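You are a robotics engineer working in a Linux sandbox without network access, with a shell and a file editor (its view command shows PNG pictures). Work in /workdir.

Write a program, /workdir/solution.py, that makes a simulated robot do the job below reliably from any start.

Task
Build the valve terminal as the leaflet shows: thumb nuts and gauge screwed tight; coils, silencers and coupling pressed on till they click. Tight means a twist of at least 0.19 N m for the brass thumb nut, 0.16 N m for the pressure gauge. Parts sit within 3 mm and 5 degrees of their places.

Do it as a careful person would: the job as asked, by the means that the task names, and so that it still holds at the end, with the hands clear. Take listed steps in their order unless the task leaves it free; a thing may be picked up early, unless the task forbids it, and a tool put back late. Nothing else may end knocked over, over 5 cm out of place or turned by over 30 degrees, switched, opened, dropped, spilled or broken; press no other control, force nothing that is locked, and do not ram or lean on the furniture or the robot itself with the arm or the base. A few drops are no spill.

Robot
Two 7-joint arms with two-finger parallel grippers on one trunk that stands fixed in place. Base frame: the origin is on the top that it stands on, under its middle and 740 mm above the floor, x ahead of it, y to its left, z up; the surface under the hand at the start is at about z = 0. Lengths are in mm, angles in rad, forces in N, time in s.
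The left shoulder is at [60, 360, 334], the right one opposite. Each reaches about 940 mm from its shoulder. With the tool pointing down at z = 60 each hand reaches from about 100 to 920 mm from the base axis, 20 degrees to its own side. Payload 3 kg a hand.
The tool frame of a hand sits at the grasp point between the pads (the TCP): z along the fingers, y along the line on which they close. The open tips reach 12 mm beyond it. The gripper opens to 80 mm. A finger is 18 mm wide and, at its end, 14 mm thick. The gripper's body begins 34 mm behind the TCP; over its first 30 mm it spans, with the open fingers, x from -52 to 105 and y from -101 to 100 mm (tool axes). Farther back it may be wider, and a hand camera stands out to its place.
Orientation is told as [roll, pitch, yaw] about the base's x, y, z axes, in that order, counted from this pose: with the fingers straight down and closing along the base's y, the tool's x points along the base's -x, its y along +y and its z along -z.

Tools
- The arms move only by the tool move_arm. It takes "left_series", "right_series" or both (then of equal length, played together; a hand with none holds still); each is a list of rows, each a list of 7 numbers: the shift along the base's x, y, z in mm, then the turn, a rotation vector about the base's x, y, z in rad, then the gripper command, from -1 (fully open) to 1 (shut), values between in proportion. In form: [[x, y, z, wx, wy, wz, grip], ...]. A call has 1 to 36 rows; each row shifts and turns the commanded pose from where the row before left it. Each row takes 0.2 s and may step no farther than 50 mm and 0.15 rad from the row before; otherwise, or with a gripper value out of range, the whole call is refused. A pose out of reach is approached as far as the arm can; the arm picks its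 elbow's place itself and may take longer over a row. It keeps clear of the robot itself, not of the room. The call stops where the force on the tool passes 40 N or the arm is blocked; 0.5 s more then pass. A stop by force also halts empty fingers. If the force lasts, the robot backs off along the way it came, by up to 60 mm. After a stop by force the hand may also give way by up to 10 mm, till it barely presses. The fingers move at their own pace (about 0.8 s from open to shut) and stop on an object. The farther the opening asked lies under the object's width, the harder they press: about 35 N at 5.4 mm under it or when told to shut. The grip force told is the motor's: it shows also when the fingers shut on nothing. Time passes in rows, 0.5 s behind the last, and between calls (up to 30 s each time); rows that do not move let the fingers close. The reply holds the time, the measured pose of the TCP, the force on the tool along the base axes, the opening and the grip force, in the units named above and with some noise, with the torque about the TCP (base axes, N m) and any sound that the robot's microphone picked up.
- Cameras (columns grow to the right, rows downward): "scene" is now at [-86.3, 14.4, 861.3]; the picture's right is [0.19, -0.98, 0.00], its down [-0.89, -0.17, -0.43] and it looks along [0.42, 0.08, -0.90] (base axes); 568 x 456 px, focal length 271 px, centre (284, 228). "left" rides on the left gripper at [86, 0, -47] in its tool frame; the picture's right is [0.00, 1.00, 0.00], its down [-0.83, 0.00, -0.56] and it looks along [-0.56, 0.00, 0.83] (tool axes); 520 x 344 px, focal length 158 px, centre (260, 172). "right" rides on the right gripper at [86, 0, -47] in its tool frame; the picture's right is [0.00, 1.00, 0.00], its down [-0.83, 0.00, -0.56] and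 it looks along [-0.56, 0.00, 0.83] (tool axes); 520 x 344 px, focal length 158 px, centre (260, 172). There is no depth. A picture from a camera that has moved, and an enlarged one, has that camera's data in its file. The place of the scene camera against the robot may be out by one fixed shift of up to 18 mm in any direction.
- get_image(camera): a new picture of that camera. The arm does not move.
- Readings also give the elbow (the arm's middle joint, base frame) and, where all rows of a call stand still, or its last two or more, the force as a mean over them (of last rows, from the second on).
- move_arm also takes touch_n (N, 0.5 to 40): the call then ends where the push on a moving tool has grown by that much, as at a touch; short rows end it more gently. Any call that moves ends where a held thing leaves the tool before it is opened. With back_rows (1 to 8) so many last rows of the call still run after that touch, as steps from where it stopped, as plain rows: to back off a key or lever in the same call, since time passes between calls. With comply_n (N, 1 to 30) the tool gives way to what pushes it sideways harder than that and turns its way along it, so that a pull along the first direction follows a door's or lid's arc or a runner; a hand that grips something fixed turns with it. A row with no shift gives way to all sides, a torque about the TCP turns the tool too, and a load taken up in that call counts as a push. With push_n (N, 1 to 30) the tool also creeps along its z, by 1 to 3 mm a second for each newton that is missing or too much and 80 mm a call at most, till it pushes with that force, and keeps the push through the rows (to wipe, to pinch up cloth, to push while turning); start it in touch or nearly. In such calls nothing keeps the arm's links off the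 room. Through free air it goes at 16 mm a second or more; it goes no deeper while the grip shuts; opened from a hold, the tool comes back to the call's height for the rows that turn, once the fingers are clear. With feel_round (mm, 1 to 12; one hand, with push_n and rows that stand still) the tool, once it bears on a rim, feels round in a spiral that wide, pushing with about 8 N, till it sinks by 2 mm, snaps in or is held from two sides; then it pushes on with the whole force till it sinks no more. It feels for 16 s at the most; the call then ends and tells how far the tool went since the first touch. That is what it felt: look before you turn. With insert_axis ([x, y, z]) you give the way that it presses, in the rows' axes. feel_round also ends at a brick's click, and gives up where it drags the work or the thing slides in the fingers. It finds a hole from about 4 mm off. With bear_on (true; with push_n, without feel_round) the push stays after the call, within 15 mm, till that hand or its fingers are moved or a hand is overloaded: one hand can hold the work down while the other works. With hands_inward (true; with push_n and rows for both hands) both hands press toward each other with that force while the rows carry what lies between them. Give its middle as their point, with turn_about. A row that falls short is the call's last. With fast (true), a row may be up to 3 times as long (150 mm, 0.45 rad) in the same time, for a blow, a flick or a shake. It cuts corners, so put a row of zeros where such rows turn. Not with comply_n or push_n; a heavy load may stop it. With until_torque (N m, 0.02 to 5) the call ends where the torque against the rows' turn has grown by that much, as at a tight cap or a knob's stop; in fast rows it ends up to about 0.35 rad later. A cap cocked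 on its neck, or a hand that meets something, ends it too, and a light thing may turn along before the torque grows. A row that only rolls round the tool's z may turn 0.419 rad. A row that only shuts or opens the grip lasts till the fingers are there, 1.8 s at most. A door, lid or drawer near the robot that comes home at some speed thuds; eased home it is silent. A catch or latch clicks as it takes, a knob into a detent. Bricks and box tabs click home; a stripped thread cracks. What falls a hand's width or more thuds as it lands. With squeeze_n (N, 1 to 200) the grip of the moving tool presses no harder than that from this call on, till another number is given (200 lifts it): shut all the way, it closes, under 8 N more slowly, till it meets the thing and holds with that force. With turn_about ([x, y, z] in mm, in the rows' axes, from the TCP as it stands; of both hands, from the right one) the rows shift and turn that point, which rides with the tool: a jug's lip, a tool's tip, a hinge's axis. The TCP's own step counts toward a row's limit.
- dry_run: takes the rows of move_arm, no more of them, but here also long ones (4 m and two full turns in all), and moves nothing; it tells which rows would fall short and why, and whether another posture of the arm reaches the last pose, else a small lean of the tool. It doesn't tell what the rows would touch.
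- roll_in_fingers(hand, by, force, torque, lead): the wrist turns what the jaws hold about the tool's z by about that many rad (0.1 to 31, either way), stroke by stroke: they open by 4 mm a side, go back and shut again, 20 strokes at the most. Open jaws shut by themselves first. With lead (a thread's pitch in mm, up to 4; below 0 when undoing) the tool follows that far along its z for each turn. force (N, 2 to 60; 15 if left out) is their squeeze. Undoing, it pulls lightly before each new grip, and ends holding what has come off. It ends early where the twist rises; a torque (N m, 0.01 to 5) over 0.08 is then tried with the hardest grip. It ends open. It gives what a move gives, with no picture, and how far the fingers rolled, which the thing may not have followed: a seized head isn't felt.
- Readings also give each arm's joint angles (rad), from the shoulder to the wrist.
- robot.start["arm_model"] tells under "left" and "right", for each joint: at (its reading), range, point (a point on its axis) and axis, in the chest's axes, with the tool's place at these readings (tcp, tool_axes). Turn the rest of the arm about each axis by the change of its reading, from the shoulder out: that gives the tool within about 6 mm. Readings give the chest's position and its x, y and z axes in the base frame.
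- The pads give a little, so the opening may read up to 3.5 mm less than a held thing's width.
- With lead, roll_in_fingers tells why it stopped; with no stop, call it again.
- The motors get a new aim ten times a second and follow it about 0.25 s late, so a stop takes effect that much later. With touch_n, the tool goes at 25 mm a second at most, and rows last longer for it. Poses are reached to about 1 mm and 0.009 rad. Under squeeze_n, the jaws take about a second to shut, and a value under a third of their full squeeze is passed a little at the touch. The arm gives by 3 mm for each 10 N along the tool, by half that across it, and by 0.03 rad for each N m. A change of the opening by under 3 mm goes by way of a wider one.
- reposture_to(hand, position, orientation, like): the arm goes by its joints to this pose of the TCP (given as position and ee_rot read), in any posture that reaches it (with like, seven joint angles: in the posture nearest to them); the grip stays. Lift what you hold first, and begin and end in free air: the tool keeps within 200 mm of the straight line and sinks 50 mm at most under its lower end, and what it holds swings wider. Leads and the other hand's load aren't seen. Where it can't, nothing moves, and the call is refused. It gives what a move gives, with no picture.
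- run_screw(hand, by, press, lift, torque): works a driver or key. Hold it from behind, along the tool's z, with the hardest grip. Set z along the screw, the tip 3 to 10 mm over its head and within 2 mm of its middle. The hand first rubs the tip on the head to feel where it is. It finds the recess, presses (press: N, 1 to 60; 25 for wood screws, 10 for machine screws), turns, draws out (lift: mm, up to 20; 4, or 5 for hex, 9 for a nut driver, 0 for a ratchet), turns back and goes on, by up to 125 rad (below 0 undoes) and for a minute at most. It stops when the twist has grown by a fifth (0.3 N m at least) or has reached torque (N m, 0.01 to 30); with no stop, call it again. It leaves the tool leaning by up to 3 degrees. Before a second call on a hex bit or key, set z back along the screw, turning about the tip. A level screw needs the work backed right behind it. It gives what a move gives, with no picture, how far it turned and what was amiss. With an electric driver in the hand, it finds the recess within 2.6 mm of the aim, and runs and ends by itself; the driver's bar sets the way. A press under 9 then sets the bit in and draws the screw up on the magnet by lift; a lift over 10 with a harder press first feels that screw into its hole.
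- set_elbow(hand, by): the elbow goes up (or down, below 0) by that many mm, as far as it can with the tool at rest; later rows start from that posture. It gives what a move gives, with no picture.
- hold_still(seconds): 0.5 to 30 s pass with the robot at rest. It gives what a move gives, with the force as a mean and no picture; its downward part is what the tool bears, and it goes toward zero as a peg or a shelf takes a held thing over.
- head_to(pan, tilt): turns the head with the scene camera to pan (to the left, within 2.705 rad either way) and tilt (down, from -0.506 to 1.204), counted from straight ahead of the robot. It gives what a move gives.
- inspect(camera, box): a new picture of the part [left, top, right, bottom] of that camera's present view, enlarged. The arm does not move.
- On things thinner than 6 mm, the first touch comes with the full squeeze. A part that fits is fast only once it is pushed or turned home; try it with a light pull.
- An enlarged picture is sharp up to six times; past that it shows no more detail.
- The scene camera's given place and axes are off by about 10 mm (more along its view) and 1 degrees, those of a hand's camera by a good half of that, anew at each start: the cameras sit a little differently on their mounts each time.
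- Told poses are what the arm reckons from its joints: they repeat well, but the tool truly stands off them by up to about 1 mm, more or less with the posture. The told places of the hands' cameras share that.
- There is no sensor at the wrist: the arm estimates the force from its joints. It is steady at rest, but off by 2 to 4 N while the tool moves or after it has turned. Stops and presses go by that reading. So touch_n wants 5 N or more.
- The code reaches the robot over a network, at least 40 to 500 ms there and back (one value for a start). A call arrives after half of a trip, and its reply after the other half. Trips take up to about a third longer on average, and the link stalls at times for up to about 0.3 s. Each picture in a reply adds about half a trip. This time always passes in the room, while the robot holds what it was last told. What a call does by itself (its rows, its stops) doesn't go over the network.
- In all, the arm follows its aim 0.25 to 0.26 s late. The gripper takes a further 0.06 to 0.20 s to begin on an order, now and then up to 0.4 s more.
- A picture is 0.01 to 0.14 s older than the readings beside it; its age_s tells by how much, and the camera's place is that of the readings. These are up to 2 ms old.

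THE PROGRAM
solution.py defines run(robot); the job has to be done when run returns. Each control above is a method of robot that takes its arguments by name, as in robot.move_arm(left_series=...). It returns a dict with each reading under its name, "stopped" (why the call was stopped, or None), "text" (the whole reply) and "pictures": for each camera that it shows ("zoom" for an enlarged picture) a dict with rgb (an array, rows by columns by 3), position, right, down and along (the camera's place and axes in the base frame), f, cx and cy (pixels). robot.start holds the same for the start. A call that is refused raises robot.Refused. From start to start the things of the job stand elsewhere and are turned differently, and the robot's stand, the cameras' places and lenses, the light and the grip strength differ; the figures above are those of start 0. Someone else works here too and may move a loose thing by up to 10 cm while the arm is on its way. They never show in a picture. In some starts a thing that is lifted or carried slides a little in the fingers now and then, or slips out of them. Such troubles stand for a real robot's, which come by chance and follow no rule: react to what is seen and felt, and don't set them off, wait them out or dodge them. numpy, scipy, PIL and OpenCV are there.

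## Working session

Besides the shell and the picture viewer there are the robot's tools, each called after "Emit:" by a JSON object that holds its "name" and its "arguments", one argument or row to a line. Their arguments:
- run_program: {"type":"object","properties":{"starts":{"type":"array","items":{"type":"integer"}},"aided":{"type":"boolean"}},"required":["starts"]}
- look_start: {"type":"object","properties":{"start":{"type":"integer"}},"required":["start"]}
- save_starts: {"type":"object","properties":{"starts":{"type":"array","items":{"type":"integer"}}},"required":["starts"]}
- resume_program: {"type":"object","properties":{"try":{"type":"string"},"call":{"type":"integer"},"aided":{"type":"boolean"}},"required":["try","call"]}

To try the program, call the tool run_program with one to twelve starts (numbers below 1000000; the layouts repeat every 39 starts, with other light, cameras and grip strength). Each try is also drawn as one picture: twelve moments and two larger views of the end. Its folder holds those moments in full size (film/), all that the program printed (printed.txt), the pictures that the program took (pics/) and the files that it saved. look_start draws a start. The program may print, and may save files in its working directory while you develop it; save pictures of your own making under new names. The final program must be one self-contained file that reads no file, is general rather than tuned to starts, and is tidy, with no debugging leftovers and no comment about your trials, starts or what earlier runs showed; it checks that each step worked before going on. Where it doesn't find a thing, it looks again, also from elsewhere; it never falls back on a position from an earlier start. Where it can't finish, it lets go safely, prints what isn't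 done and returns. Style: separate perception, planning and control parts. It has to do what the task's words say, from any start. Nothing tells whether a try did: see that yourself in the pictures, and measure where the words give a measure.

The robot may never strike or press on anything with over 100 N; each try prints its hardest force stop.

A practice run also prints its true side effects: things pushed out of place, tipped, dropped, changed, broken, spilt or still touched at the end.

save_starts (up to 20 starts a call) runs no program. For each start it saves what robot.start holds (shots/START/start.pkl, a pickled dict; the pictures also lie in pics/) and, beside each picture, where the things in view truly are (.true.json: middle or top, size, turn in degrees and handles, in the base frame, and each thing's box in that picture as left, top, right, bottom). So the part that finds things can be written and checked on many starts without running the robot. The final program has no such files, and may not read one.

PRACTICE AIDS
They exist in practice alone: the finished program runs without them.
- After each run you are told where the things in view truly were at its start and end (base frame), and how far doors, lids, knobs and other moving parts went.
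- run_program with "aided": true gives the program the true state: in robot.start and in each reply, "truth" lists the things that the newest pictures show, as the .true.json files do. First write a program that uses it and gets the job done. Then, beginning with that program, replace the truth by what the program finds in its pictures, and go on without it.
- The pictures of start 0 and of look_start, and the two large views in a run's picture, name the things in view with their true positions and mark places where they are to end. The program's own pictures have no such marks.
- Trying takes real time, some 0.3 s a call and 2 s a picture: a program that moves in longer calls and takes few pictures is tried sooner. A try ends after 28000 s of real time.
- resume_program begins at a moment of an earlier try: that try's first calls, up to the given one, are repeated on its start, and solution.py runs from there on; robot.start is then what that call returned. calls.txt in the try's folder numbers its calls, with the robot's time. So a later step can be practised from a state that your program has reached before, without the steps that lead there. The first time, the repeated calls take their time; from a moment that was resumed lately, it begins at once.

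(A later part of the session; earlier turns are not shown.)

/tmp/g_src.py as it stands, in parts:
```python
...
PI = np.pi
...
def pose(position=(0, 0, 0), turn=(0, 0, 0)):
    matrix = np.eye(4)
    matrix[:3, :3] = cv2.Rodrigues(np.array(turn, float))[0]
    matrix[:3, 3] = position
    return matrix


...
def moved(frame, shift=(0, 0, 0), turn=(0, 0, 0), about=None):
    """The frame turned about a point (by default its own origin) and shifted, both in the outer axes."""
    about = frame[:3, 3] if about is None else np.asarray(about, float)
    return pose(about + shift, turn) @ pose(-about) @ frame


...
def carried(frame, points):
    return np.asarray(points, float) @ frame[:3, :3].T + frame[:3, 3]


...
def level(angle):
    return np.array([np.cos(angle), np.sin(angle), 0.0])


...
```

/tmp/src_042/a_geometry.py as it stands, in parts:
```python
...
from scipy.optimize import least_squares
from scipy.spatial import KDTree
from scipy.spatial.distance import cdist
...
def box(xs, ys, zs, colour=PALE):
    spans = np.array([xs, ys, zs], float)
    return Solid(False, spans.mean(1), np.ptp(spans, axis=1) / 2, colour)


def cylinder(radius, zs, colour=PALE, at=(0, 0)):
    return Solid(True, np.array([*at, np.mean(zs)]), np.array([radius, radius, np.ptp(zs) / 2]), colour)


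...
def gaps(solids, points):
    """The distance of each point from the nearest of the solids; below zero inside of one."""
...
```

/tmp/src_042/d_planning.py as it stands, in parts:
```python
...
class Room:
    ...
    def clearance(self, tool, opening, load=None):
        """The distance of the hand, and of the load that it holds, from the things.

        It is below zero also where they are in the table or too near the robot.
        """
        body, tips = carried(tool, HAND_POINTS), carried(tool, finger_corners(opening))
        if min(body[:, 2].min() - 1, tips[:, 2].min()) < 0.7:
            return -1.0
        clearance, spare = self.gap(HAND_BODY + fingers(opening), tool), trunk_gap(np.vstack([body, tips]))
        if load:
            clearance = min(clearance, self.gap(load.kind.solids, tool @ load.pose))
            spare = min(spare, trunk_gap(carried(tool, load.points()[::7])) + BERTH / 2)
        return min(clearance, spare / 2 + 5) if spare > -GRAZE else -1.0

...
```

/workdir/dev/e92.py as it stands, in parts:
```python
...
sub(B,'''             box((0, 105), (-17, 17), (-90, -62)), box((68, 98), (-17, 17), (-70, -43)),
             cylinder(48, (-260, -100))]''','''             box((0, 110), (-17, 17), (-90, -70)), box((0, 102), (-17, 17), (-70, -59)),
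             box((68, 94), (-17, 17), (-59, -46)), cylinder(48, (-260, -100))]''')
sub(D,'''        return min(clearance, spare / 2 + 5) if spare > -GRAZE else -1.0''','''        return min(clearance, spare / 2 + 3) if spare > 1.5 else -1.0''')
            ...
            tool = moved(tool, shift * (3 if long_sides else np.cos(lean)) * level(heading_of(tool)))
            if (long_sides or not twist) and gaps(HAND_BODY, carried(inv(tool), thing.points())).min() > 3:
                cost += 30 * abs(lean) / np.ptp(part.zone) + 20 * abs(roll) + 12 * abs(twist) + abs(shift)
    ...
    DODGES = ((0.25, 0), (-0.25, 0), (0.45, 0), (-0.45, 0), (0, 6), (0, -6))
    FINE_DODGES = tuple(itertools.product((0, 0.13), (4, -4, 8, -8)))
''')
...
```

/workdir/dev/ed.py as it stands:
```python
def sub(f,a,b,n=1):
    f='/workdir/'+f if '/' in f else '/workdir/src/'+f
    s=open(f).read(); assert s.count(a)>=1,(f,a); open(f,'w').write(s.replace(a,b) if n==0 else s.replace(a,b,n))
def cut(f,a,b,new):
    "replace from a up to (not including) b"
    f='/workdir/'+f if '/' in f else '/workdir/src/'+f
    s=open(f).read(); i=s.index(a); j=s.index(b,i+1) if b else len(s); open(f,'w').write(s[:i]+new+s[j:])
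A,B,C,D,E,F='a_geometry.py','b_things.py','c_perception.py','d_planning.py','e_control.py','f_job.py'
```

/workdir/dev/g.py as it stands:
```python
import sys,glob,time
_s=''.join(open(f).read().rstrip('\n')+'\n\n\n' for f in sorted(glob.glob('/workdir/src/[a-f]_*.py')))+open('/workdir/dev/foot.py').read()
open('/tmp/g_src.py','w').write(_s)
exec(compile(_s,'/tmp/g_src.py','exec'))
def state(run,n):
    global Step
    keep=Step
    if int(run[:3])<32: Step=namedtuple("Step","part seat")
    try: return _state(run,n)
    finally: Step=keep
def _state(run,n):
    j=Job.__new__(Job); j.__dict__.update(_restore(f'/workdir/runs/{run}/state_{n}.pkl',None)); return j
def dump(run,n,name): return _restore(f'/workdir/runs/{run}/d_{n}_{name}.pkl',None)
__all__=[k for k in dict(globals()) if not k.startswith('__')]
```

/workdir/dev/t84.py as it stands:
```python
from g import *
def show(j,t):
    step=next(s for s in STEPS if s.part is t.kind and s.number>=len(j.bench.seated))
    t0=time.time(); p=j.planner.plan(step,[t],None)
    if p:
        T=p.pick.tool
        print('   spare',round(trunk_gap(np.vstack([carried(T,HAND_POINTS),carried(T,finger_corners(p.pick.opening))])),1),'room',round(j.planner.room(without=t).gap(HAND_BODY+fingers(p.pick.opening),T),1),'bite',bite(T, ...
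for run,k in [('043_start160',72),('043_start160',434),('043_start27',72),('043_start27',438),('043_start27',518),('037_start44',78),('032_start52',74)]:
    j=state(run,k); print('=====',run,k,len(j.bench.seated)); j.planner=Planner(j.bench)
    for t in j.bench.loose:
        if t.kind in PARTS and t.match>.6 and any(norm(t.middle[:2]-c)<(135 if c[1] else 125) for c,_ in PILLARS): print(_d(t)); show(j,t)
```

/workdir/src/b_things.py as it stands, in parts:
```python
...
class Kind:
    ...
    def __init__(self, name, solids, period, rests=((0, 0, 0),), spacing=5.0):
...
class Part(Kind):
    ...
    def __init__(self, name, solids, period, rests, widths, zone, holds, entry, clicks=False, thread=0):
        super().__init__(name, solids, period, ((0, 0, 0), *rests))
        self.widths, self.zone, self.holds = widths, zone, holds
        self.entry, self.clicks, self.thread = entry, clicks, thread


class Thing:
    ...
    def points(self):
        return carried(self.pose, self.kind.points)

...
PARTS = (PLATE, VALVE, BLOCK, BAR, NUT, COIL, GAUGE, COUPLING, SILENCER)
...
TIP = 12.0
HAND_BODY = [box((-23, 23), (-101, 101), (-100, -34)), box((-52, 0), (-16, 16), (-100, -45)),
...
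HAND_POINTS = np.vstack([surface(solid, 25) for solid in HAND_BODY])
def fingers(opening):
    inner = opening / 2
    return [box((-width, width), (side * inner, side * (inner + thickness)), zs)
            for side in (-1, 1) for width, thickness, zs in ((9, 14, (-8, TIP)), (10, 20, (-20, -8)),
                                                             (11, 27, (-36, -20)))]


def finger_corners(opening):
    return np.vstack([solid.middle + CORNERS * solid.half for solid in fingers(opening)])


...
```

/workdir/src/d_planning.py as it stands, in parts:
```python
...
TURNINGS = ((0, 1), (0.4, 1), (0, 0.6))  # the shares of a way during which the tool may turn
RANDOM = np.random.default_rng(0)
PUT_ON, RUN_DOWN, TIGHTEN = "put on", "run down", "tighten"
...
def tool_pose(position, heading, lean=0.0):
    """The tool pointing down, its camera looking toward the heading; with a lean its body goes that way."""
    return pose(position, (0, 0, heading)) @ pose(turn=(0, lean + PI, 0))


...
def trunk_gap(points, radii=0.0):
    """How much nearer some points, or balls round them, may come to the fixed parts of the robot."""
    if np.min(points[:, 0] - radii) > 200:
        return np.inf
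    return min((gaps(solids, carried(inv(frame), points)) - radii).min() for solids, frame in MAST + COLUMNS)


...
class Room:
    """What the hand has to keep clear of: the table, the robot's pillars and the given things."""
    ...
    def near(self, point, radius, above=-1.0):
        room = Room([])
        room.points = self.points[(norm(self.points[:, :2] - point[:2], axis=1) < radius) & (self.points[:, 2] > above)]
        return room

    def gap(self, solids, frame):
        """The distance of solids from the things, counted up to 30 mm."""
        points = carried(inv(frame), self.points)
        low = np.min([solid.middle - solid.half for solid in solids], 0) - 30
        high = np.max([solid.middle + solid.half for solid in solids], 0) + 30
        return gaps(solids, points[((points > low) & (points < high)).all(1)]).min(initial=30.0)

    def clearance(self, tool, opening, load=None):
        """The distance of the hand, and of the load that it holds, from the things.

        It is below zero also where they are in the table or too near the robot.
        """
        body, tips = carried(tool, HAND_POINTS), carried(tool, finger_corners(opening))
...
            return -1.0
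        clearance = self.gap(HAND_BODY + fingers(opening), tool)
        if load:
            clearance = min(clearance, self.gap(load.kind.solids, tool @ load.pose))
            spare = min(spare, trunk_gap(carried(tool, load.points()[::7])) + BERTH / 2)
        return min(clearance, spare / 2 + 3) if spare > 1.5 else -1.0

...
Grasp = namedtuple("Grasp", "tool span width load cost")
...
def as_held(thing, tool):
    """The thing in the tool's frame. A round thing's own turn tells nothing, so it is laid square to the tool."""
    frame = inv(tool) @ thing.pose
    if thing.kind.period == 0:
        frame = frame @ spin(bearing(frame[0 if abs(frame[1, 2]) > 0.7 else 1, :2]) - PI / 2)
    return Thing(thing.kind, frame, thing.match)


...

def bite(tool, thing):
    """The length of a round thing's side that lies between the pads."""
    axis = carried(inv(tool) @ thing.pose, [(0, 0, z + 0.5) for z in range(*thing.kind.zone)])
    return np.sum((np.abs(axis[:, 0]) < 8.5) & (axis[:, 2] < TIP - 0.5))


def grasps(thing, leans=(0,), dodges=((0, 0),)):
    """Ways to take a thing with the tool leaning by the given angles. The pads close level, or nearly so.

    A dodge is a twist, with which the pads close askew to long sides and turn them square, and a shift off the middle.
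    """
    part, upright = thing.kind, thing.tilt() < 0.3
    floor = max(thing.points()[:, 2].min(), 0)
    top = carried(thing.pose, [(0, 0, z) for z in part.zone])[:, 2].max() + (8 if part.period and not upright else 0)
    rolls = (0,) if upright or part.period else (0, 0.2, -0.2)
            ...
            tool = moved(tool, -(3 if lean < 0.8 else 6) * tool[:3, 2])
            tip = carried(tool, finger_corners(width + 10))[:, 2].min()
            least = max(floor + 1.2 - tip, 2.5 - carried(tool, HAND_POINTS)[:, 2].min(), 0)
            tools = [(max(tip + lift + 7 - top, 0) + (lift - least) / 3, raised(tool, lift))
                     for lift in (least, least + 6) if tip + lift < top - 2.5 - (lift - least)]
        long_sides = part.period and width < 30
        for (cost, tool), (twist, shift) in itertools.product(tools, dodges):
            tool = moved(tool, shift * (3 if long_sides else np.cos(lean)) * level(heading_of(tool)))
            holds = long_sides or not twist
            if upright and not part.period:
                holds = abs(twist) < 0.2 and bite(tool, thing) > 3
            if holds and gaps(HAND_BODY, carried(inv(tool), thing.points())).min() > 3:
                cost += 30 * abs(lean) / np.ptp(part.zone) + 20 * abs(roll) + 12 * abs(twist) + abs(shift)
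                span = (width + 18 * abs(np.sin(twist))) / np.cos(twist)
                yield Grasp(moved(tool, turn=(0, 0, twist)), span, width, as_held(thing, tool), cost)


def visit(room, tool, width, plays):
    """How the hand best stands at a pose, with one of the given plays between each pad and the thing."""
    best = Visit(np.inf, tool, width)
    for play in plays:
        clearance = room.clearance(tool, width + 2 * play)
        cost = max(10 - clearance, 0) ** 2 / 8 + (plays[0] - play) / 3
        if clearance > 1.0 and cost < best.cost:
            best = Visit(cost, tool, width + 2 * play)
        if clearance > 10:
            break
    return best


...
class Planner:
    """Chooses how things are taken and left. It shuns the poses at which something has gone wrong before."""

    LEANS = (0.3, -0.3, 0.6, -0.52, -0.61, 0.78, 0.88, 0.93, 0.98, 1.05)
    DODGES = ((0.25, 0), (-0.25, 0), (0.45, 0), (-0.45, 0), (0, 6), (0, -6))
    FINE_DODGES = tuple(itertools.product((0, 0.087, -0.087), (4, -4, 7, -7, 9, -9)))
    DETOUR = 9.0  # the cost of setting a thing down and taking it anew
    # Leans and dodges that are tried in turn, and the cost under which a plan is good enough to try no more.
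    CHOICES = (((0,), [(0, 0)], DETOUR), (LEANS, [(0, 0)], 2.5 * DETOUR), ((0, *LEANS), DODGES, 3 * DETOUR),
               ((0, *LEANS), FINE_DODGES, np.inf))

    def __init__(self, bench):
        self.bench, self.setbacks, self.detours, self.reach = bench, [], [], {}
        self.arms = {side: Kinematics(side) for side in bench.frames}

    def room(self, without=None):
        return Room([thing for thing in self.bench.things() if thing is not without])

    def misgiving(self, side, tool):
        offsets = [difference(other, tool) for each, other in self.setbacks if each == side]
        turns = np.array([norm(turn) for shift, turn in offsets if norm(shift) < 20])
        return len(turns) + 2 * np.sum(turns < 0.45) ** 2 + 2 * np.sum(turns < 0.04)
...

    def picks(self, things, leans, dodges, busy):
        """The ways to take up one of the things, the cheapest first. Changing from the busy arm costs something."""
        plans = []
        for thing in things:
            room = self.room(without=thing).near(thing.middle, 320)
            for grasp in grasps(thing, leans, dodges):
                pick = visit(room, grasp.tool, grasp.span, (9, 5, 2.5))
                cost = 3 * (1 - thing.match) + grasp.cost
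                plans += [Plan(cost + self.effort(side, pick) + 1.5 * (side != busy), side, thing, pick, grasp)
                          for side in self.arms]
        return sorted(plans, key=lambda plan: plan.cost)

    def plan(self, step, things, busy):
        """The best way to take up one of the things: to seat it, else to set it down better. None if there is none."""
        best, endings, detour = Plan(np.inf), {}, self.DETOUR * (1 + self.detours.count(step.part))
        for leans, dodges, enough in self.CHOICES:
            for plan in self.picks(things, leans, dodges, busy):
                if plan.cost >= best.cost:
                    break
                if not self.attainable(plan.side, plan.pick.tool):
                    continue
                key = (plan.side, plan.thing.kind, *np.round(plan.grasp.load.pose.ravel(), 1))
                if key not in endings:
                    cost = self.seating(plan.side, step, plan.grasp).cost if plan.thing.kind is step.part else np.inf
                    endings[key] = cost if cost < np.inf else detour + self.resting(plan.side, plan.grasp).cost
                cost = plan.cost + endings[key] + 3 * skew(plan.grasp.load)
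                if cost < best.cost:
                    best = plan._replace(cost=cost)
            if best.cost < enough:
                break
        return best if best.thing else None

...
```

```bash
cd /workdir/dev && export OMP_NUM_THREADS=1 OPENBLAS_NUM_THREADS=1; cat > e93.py <<'E'
from ed import *
sub(B,'''             box((0, 110), (-17, 17), (-90, -70)), box((0, 102), (-17, 17), (-70, -59)),
             box((68, 94), (-17, 17), (-59, -46)), cylinder(48, (-260, -100))]''','''             box((0, 85), (-17, 17), (-90, -62)), box((66, 94), (-13.5, 13.5), (-71, -46.5)),
             box((85, 110), (-13.5, 13.5), (-90, -62)), cylinder(48, (-260, -100))]''')
cut(D,'''        if min(body[:, 2].min() - 1, tips[:, 2].min()) < 0.7:''','''        if load:
            clearance = min(clearance, self.gap(load''','''        spare = trunk_gap(np.vstack([body, tips]))
        if min(body[:, 2].min() - 1, tips[:, 2].min(), spare - 0.8) < 0.7:
            return -1.0
        clearance = self.gap(HAND_BODY + fingers(opening), tool)
''')
sub(D,"itertools.product((0, 0.13), (4, -4, 8, -8))","itertools.product((0, 0.087, -0.087), (4, -4, 7, -7, 9, -9))")
E
python e93.py; sed -n '/def clearance/,/def is_free/p' ../src/d_planning.py; sed -n '/^def gaps/,/^def [a-z]*(.*):$/p;/^def surface/,+22p' ../src/a_geometry.py; python t84.py | cut -c1-200 | grep -A12 "start27"
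```

```text
    def clearance(self, tool, opening, load=None):
        """The distance of the hand, and of the load that it holds, from the things.

        It is below zero also where they are in the table or too near the robot.
        """
        body, tips = carried(tool, HAND_POINTS), carried(tool, finger_corners(opening))
        spare = trunk_gap(np.vstack([body, tips]))
        if min(body[:, 2].min() - 1, tips[:, 2].min(), spare - 0.8) < 0.7:
            return -1.0
        clearance = self.gap(HAND_BODY + fingers(opening), tool)
        if load:
            clearance = min(clearance, self.gap(load.kind.solids, tool @ load.pose))
            spare = min(spare, trunk_gap(carried(tool, load.points()[::7])) + BERTH / 2)
        return min(clearance, spare / 2 + 3) if spare > 1.5 else -1.0

    def is_free(self, tools, opening, load, margin=8.0):
def gaps(solids, points):
    """The distance of each point from the nearest of the solids; below zero inside of one."""
    points = np.ascontiguousarray(points.T)
    least = np.full(points.shape[1], np.inf)
    for solid in solids:
        offset = np.abs(points - solid.middle[:, None])
        if solid.round:
            offset = np.stack([np.hypot(offset[0], offset[1]), offset[2]])
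        offset -= solid.half[-len(offset):, None]
        least = np.minimum(least, norm(np.maximum(offset, 0), axis=0) + np.minimum(offset.max(0), 0))
    return least


def surface(solid, spacing):
def surface(solid, spacing):
    """Points spread over the surface of a solid."""
    axes = [np.linspace(-1, 1, 2 * int(np.ceil(half / spacing)) + 1) for half in solid.half]
    points = np.stack(np.meshgrid(*axes), -1).reshape(-1, 3)
    points = points[np.abs(points).max(1) == 1]
    if solid.round:
        points[:, :2] = unit(points[:, :2]) * np.abs(points[:, :2]).max(1, keepdims=True)
    return solid.middle + points * solid.half


def outline(solid, eye):
    """Points along the edges and the contour of a solid as the eye sees it, and the way that the lines run there."""
    points, ways = [], []

    def line(start, axis):
        count = int(min(solid.half[axis], 24))
        way = np.tile(np.eye(3)[axis], (count, 1))
        points.append(start + way * solid.half[axis] * np.linspace(-1, 1, count + 2)[1:-1, None])
        ways.append(way)

    sides = [(-half, half) if half > 0.1 else (0,) for half in solid.half]
    if solid.round:
        radius, toward = solid.half[0], eye - solid.middle
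===== 043_start27 72 0
nut(120.1,-259.7,0.0 y158.4 t0.0 m0.93)
plan: thumb nut of 1: left cost 31.2 nut(120.1,-259.7,0.0 y158.4 t0.0 m0.93) [122.5,-250.9,18.2 h-100 l35] w24.5 o31.162976586197054 c9.7 cpu10.9
   spare 1.9 room 2.2 bite 4 urgent True
nut(65.5,-241.0,0.0 y110.0 t0.0 m1.00)
plan: thumb nut of 1: left cost 21.6 nut(65.5,-241.0,0.0 y110.0 t0.0 m1.00) [65.5,-234.4,18.2 h-90 l35] w24.5 o42.5 c4.3 cpu1.8
   spare 5.9 room 4.2 bite 6 urgent False
valve(-26.1,-121.4,-0.0 y-101.8 t0.0 m0.84)
plan: solenoid valve of 1: left cost 23.8 valve(-26.1,-121.4,-0.0 y-101.8 t0.0 m0.84) [-26.4,-123.1,24.2 h52 l35] w24 o53.348416948467865 c0.0 cpu3.7
   spare 22.0 room 9.4 bite  urgent False
===== 043_start27 438 9
nut(64.8,-240.9,0.0 y108.6 t0.0 m1.00)
plan: thumb nut of 1: left cost 21.8 nut(64.8,-240.9,0.0 y108.6 t0.0 m1.00) [64.8,-234.3,18.2 h-90 l35] w24.5 o42.5 c4.4 cpu1.8
   spare 6.0 room 4.1 bite 6 urgent False
nut(119.0,-259.6,0.0 y158.3 t0.0 m0.96)
plan: thumb nut of 1: None cpu10.7
===== 043_start27 518 10
nut(119.3,-259.4,0.0 y153.0 t0.0 m0.99)
plan: thumb nut of 1: None cpu9.8
===== 037_start44 78 0
nut(175.5,-379.4,0.0 y115.2 t0.0 m0.95)
plan: thumb nut of 1: right cost 19.0 nut(175.5,-379.4,0.0 y115.2 t0.0 m0.95) [180.3,-380.6,20.6 h-15 l-56] w24.5 o42.5 c8.4 cpu0.8
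   spare 4.0 room 1.8 bite 8 urgent False
===== 032_start52 74 0
nut(97.7,-247.1,0.0 y124.0 t0.0 m0.99)
plan: thumb nut of 1: right cost 12.0 nut(97.7,-247.1,0.0 y124.0 t0.0 m0.99) [98.9,-242.3,20.6 h75 l-56] w24.5 o42.5 c1.7 cpu1.0
   spare 6.7 room 30.0 bite 8 urgent False
coil(99.5,46.6,0.0 y68.6 t0.0 m0.96)
plan: valve coil of 1: right cost 6.5 coil(99.5,46.6,0.0 y68.6 t0.0 m0.96) [99.5,46.6,18.0 h-180 l0] w24.6 o42.6 c4.1 
```

```bash
cd /workdir/dev && export OMP_NUM_THREADS=1 OPENBLAS_NUM_THREADS=1; cat > t87.py <<'E'
from g import *
def study(j,t,drop=()):
    things=[x for x in j.bench.things() if x is not t and x not in drop]
    room=Room(things).near(t.middle,320)
    def T(p):
        h,l,s,z,roll=p
        if mode=='grasp': return moved(moved(tool_pose((*t.middle[:2],z),h,l),s*level(h))@pose((0,off,0)),turn=roll*level(h),about=t.middle+(0,0,2.5)),32+2*abs(off)
        tool=moved(tool_pose((0,0,0),h,l),turn=roll*level(h)); o=80 if off else 0
        c=carried(tool,(np.sign(-l)*9,np.sign(off)*47,12))
        return moved(tool,np.r_[t.middle[:2],15]+np.clip(s,-4,4)*level(h)-c),o
    def terms(p):
        tool,o=T(p)
        body,tips=carried(tool,HAND_POINTS),carried(tool,finger_corners(o))
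        ax=carried(inv(tool)@t.pose,[(0,0,z) for z in np.arange(5,15,.1)])
        return np.array([trunk_gap(np.vstack([body,tips])),room.gap(HAND_BODY+fingers(o),tool),body[:,2].min()+3,tips[:,2].min()+4,np.sum((np.abs(ax[:,0])<8.5)&(ax[:,2]<11.5))/10-.5 if mode=='grasp' else 99])
    rng=np.random.default_rng(0); res=[]
    for mode,off,rm in [('grasp',0,0),('grasp',-12,0),('grasp',-24,0),('grasp',24,0),('grasp',0,.15),('grasp',24,.15),('press',0,0),('press',1,0),('press',-1,0),('press',0,.2)]:
      for sign in (1,-1):
        best=[]
        for _ in range(500):
            p=np.array([np.radians(rng.uniform(30,110))+(sign<0)*PI, sign*rng.uniform(.3,1.1), sign*rng.uniform(0,11), rng.uniform(14,26),rng.uniform(-rm,rm)])
            best.append((terms(p).min(),p))
        best.sort(key=lambda b:-b[0]); v,p=best[0]
        for k in range(900):
            q=p+rng.normal(size=5)*(.04,.015,.5,.5,.02); q[4]=np.clip(q[4],-rm,rm); w=terms(q).min()
            if w>v: v,p=w,q
        if v>1: print(mode,off,'sign',sign,f'margin {v:.1f}',np.degrees(p[[0,1,4]]).round(),p[2:4].round(1),terms(p).round(1))
for k in (72,518):
    j=state('043_start27',k)
    t=min(j.bench.loose,key=lambda t:norm(t.middle[:2]-(120,-258)))
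    print(k)
    study(j,t,[x for x in j.bench.loose if x.kind in PARTS])
E
python t87.py | cut -c1-700
```

```text
72
grasp 0 sign -1 margin 2.5 [260. -35.   0.] [-10.   18.9] [2.7 2.6 5.3 7.9 2.5]
grasp -12 sign -1 margin 2.3 [255. -37.   0.] [-7.3 20.8] [2.5 2.3 4.  9.8 2.5]
grasp -24 sign -1 margin 2.5 [256. -38.   0.] [-6.3 21.5] [ 2.5  2.6  2.5 10.5  2.7]
grasp 0 sign 1 margin 1.4 [74. 55. -9.] [ 6.5 23.1] [1.5 1.4 6.4 8.4 2.1]
grasp 0 sign -1 margin 2.8 [260. -36.   4.] [-10.6  18.1] [2.8 3.2 3.  4.8 2.9]
press 0 sign 1 margin 2.2 [89. 57.  0.] [ 7.2 19.1] [ 2.2  2.3 13.1 19.  99. ]
press 0 sign -1 margin 1.3 [259. -44.   0.] [-9.1 11.1] [ 1.3  1.6  1.3 19.  99. ]
press 1 sign -1 margin 4.4 [242. -42.   0.] [-8.1 16.6] [ 4.4  4.5  4.6 19.  99. ]
press -1 sign 1 margin 5.8 [53. 50.  0.] [ 8.4 24.1] [ 5.8  5.9 21.8 19.  99. ]
press 0 sign 1 margin 5.1 [ 77.  61. -11.] [10.2 18.2] [ 5.1  5.1  5.3 16.2 99. ]
press 0 sign -1 margin 1.4 [259. -43.  -5.] [-6.  14.1] [ 1.4  1.4  1.5 17.7 99. ]
518
grasp 0 sign -1 margin 2.0 [266. -34.   0.] [-12.2  17.9] [2.  2.1 6.4 6.9 2.2]
grasp -12 sign -1 margin 2.6 [254. -38.   0.] [-7.1 20.9] [3.1 2.7 3.3 9.9 2.6]
grasp -24 sign -1 margin 2.9 [254. -38.   0.] [-6.5 20.8] [3.  2.9 3.1 9.8 3.1]
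grasp 0 sign -1 margin 2.3 [259. -36.   7.] [-10.4  18.8] [2.6 2.8 2.6 4.  2.3]
grasp 24 sign 1 margin 2.8 [63. 55. -9.] [ 4.3 24.9] [3.8 2.8 5.3 3.  2.9]
press 0 sign 1 margin 2.2 [89. 57.  0.] [ 7.2 18.7] [ 2.2  2.2 13.3 19.  99. ]
press 1 sign -1 margin 4.3 [242. -42.   0.] [-6.  15.3] [ 4.3  4.5  4.3 19.  99. ]
press -1 sign 1 margin 5.7 [54. 50.  0.] [ 5.6 20.6] [ 5.7  5.7 21.5 19.  99. ]
press 0 sign 1 margin 4.0 [ 82.  62. -11.] [ 9.2 19.5] [ 4.   4.   4.1 16.2 99. ]
```

```bash
cd /workdir/dev && export OMP_NUM_THREADS=1 OPENBLAS_NUM_THREADS=1; sed -n 1,24p ../src/a_geometry.py; sed -n '/^def between/,+8p' ../src/a_geometry.py; python -c "import scipy;print(scipy.__version__)"; cat > e94.py <<'E'
from ed import *
cut(D,'def bite(tool, thing):','def grasps(thing','')
sub(D,'''            holds = long_sides or not twist
            if upright and not part.period:
                holds = abs(twist) < 0.2 and bite(tool, thing) > 3
            if holds and gaps(''','''            if (long_sides or not twist) and gaps(''')
sub(D,'''def visit(room, tool, width, plays):''','''def roomiest_grasps(room, thing):
    """The grasps of a round thing on its end that leave the hand the most room, with the tool leaning either way."""
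    part = thing.kind
    if part.period or abs(thing.pose[2, 2]) < 0.99:
        return
    width, axis = part.widths[1], carried(thing.pose, [(0, 0, z) for z in np.arange(*part.zone)[3:-2]])

    def placed(heading, lean, shift, height):
        return tool_pose(thing.middle * (1, 1, 0) + shift * level(heading) + (0, 0, height), heading, lean)

    def want_of_room(numbers):
        tool = placed(*numbers)
        hand = carried(tool, np.vstack([HAND_POINTS, finger_corners(width + 8)]))
        off_pads = gaps([box((-9, 9), (-40, 40), (-8, TIP))], carried(inv(tool), axis)).min()
        return -min(trunk_gap(hand), room.gap(HAND_BODY + fingers(width + 8), tool), 1.5 * hand[:, 2].min(),
                    gaps(HAND_BODY, carried(inv(tool), thing.points())).min(), 4 - off_pads)

    for leans, shifts in (((-0.8, -0.2), (-15, 0)), ((0.6, 1.05), (0, 15))):
        best = differential_evolution(want_of_room, [(-4, 4), leans, shifts, (12, part.size[2] + 12)], "randtobest1bin",
                                      maxiter=45, seed=RANDOM, polish=False).x
        yield Grasp(placed(*best), width, width, as_held(thing, placed(*best)), 12)


def visit(room, tool, width, plays):''')
cut(D,'    LEANS = (0.3','    def __init__(self, bench):','''    DETOUR = 9.0  # the cost of setting a thing down and taking it anew
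    # The kinds of grasps that are tried in turn, and the cost under which a plan is good enough to try no more.
    CHOICES = ((lambda room, thing: grasps(thing), DETOUR),
               (lambda room, thing: grasps(thing, LEANS), 2.5 * DETOUR),
               (lambda room, thing: grasps(thing, (0, *LEANS), DODGES), 3 * DETOUR),
               (roomiest_grasps, np.inf))

''')
sub(D,'''RANDOM = np.random''','''LEANS = (0.3, -0.3, 0.6, -0.52, -0.61, 0.78, 0.88, 0.93, 0.98, 1.05)
DODGES = ((0.25, 0), (-0.25, 0), (0.45, 0), (-0.45, 0), (0, 6), (0, -6))
RANDOM = np.random''')
sub(D,'def picks(self, things, leans, dodges, busy):','def picks(self, things, grasps_of, busy):')
sub(D,'for grasp in grasps(thing, leans, dodges):','for grasp in grasps_of(room, thing):')
sub(D,'''        for leans, dodges, enough in self.CHOICES:
            for plan in self.picks(things, leans, dodges, busy):''','''        for grasps_of, enough in self.CHOICES:
            for plan in self.picks(things, grasps_of, busy):''')
sub(A,'from scipy.spatial import','from scipy.optimize import differential_evolution\nfrom scipy.spatial import')
E
python e94.py; grep -n "^from\|^import" ../src/a_geometry.py; sed -i "s/'bite',bite(T,t) if not t.kind.period else ''/'load',carried(p.grasp.load.pose,(0,0,t.kind.zone[1]-3)).round(1)/" t84.py; python t84.py | cut -c1-200
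```

```text
"""Builds the valve terminal as its leaflet shows.

The file goes from geometry and the models of the things, through perception, planning and control, to the job.
Lengths are in mm and angles in rad. A pose is a 4 x 4 matrix, in the robot's base frame unless told otherwise.
"""
import contextlib
import functools
import itertools
from collections import namedtuple

import cv2
import numpy as np
from numpy.linalg import inv, norm
from scipy.optimize import least_squares
from scipy.spatial import KDTree
from scipy.spatial.distance import cdist
from scipy.spatial.transform import Rotation

# ======================================================================================================================
# Geometry
# ======================================================================================================================

PI = np.pi
CORNERS = np.array(list(itertools.product((-1.0, 1.0), repeat=3)))
def between(start, end, step=45.0, swing=0.14):
    """Evenly spaced poses from start (left out) to end."""
    shift, turn = difference(start, end)
    count = int(np.ceil(max(norm(shift) / step, norm(turn) / swing, 1e-6)))
    return [moved(start, shift * k / count, turn * k / count) for k in range(1, count + 1)]


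def wrapped(angle):
    return (angle + PI) % (2 * PI) - PI
1.16.1
6:import contextlib
7:import functools
8:import itertools
9:from collections import namedtuple
11:import cv2
12:import numpy as np
13:from numpy.linalg import inv, norm
14:from scipy.optimize import least_squares
15:from scipy.optimize import differential_evolution
16:from scipy.spatial import KDTree
17:from scipy.spatial.distance import cdist
18:from scipy.spatial.transform import Rotation
===== 043_start160 72 0
nut(43.1,-243.7,0.0 y109.9 t0.0 m0.98)
plan: thumb nut of 1: left cost 20.8 nut(43.1,-243.7,0.0 y109.9 t0.0 m0.98) [41.4,-237.3,18.2 h-75 l35] w24.5 o42.5 c3.4 cpu2.4
   spare 3.6 room 30.0 load [-1.9  0.   8.9] urgent False
coupling(156.9,-274.1,0.0 y133.4 t0.0 m0.90)
plan: hose coupling of 1: right cost 18.4 coupling(156.9,-274.1,0.0 y133.4 t0.0 m0.90) [161.3,-272.9,32.8 h15 l-50] w17 o35.0 c3.7 cpu7.3
   spare 3.1 room 6.7 load [ 1.5 -0.   4.7] urgent False
===== 043_start160 434 10
nut(43.1,-243.7,0.0 y109.9 t0.0 m0.98)
plan: thumb nut of 1: left cost 21.8 nut(43.1,-243.7,0.0 y109.9 t0.0 m0.98) [41.4,-237.3,18.2 h-75 l35] w24.5 o42.5 c3.4 cpu2.5
   spare 3.6 room 30.0 load [-1.9  0.   8.9] urgent False
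coupling(156.9,-274.1,0.0 y133.4 t0.0 m0.90)
plan: hose coupling of 1: right cost 18.4 coupling(156.9,-274.1,0.0 y133.4 t0.0 m0.90) [161.3,-272.9,32.8 h15 l-50] w17 o35.0 c3.7 cpu6.3
   spare 3.1 room 6.7 load [ 1.5 -0.   4.7] urgent False
===== 043_start27 72 0
nut(120.1,-259.7,0.0 y158.4 t0.0 m0.93)Traceback (most recent call last):
    calc_energies = list(
        self._mapwrapper(self.func, parameters_pop[0:S])
    )
    return self.f(x, *self.args)
           ~~~~~~^^^^^^^^^^^^^^^
TypeError: roomiest_grasps.<locals>.want_of_room() takes 1 positional argument but 15 were given

The above exception was the direct cause of the following exception:

Traceback (most recent call last):
  File "/workdir/dev/t84.py", line 11, in <module>
    if t.kind in PARTS and t.match>.6 and any(norm(t.middle[:2]-c)<(135 if c[1] else 125) for c,_ in PILLARS): print(_d(t)); show(j,t)
                                                                                                                             ~~~~^^^^^
  File "/workdir/dev/t84.py", line 4, in show
    t0=time.time(); p=j.planner.plan(step,[t],None)
                      ~~~~~~~~~~~~~~^^^^^^^^^^^^^^^
  File "/tmp/g_src.py", line 2327, in g
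    t = _time.process_time(); r = f(*a, **k); t = _time.process_time() - t
                                  ~^^^^^^^^^
  File "/tmp/g_src.py", line 1610, in plan
    for plan in self.picks(things, grasps_of, busy):
                ~~~~~~~~~~^^^^^^^^^^^^^^^^^^^^^^^^^
  File "/tmp/g_src.py", line 1599, in picks
    for grasp in grasps_of(room, thing):
                 ~~~~~~~~~^^^^^^^^^^^^^
  File "/tmp/g_src.py", line 1393, in roomiest_grasps
    best = differential_evolution(want_of_room, [(-4, 4), leans, shifts, (12, part.size[2] + 12)], "randtobest1bin",
           ~~~~~~~~~~~~~~~~~~~~~~^^^^^^^^^^^^^^^^^^^^^^^^^^^^^^^^^^^^^^^^^^^^^^^^^^^^^^^^^^^^^^^^^^^^^^^^^^^^^^^^^^^
RuntimeError: The map-like callable must be of the form f(func, iterable), returning a sequence of numbers the same length as 'iterable'
```

```bash
cd /workdir/dev && export OMP_NUM_THREADS=1 OPENBLAS_NUM_THREADS=1; cat > e95.py <<'E'
from ed import *
sub(A,'from scipy.optimize import least_squares\nfrom scipy.optimize import differential_evolution\n','from scipy.optimize import differential_evolution, least_squares\n')
cut(D,'        best = differential_evolution(','        yield Grasp(placed','''        bounds = (-4, 4), leans, shifts, (12, part.size[2] + 12)
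        best = differential_evolution(want_of_room, bounds, maxiter=45, recombination=0.9, seed=RANDOM, polish=False).x
''')
E
python e95.py; sed -i "s/\[('043_start160',72),('043_start160',434),/[('043_start27',72),('043_start27',72),('043_start27',518),('043_start27',518),/; s/,('037_start44',78),('032_start52',74)//; s/t.kind in PARTS and/t.kind is NUT and/" t84.py; python t84.py 2>&1| cut -c1-200 | tail -50
```

```text
===== 043_start27 72 0
nut(120.1,-259.7,0.0 y158.4 t0.0 m0.93)
plan: thumb nut of 1: left cost 28.7 nut(120.1,-259.7,0.0 y158.4 t0.0 m0.93) [121.3,-246.7,18.7 h-95 l34] w24.5 o34.5 c7.3 cpu13.5
   spare 2.9 room 3.1 load [-7.1 -0.  12.9] urgent True
nut(65.5,-241.0,0.0 y110.0 t0.0 m1.00)
plan: thumb nut of 1: left cost 21.6 nut(65.5,-241.0,0.0 y110.0 t0.0 m1.00) [65.5,-234.4,18.2 h-90 l35] w24.5 o42.5 c4.3 cpu2.4
   spare 5.9 room 4.2 load [-1.9 -0.   8.9] urgent False
===== 043_start27 72 0
nut(120.1,-259.7,0.0 y158.4 t0.0 m0.93)
plan: thumb nut of 1: left cost 28.8 nut(120.1,-259.7,0.0 y158.4 t0.0 m0.93) [121.3,-246.6,18.7 h-95 l34] w24.5 o34.5 c7.3 cpu13.7
   spare 3.1 room 3.1 load [-7.2 -0.  12.9] urgent True
nut(65.5,-241.0,0.0 y110.0 t0.0 m1.00)
plan: thumb nut of 1: left cost 21.6 nut(65.5,-241.0,0.0 y110.0 t0.0 m1.00) [65.5,-234.4,18.2 h-90 l35] w24.5 o42.5 c4.3 cpu1.3
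   spare 5.9 room 4.2 load [-1.9 -0.   8.9] urgent False
===== 043_start27 518 10
nut(119.3,-259.4,0.0 y153.0 t0.0 m0.99)
plan: thumb nut of 1: left cost 31.8 nut(119.3,-259.4,0.0 y153.0 t0.0 m0.99) [120.2,-246.3,19.3 h-94 l34] w24.5 o34.5 c8.1 cpu7.8
   spare 2.4 room 2.7 load [-6.8 -0.  13.3] urgent False
===== 043_start27 518 10
nut(119.3,-259.4,0.0 y153.0 t0.0 m0.99)
plan: thumb nut of 1: left cost 31.9 nut(119.3,-259.4,0.0 y153.0 t0.0 m0.99) [120.2,-246.3,19.3 h-94 l34] w24.5 o34.5 c8.1 cpu8.2
   spare 2.4 room 2.6 load [-6.8 -0.  13.3] urgent False
===== 043_start27 72 0
nut(120.1,-259.7,0.0 y158.4 t0.0 m0.93)
plan: thumb nut of 1: left cost 28.8 nut(120.1,-259.7,0.0 y158.4 t0.0 m0.93) [121.3,-246.7,18.7 h-95 l34] w24.5 o34.5 c7.3 cpu7.4
   spare 3.0 room 3.1 load [-7.1 -0.  12.9] urgent True
nut(65.5,-241.0,0.0 y110.0 t0.0 m1.00)
plan: thumb nut of 1: left cost 21.6 nut(65.5,-241.0,0.0 y110.0 t0.0 m1.00) [65.5,-234.4,18.2 h-90 l35] w24.5 o42.5 c4.3 cpu1.6
   spare 5.9 room 4.2 load [-1.9 -0.   8.9] urgent False
===== 043_start27 438 9
nut(64.8,-240.9,0.0 y108.6 t0.0 m1.00)
plan: thumb nut of 1: left cost 21.8 nut(64.8,-240.9,0.0 y108.6 t0.0 m1.00) [64.8,-234.3,18.2 h-90 l35] w24.5 o42.5 c4.4 cpu1.3
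   spare 6.0 room 4.1 load [-1.9 -0.   8.9] urgent False
nut(119.0,-259.6,0.0 y158.3 t0.0 m0.96)
plan: thumb nut of 1: left cost 29.4 nut(119.0,-259.6,0.0 y158.3 t0.0 m0.96) [120.0,-246.4,19.2 h-94 l34] w24.5 o34.5 c8.1 cpu8.7
   spare 2.5 room 2.7 load [-7.1 -0.  13.3] urgent True
===== 043_start27 518 10
nut(119.3,-259.4,0.0 y153.0 t0.0 m0.99)
plan: thumb nut of 1: left cost 31.7 nut(119.3,-259.4,0.0 y153.0 t0.0 m0.99) [119.2,-244.4,18.3 h-90 l33] w24.5 o29.5 c8.0 cpu8.7
   spare 2.6 room 3.2 load [-9.2 -0.  13.5] urgent False
```

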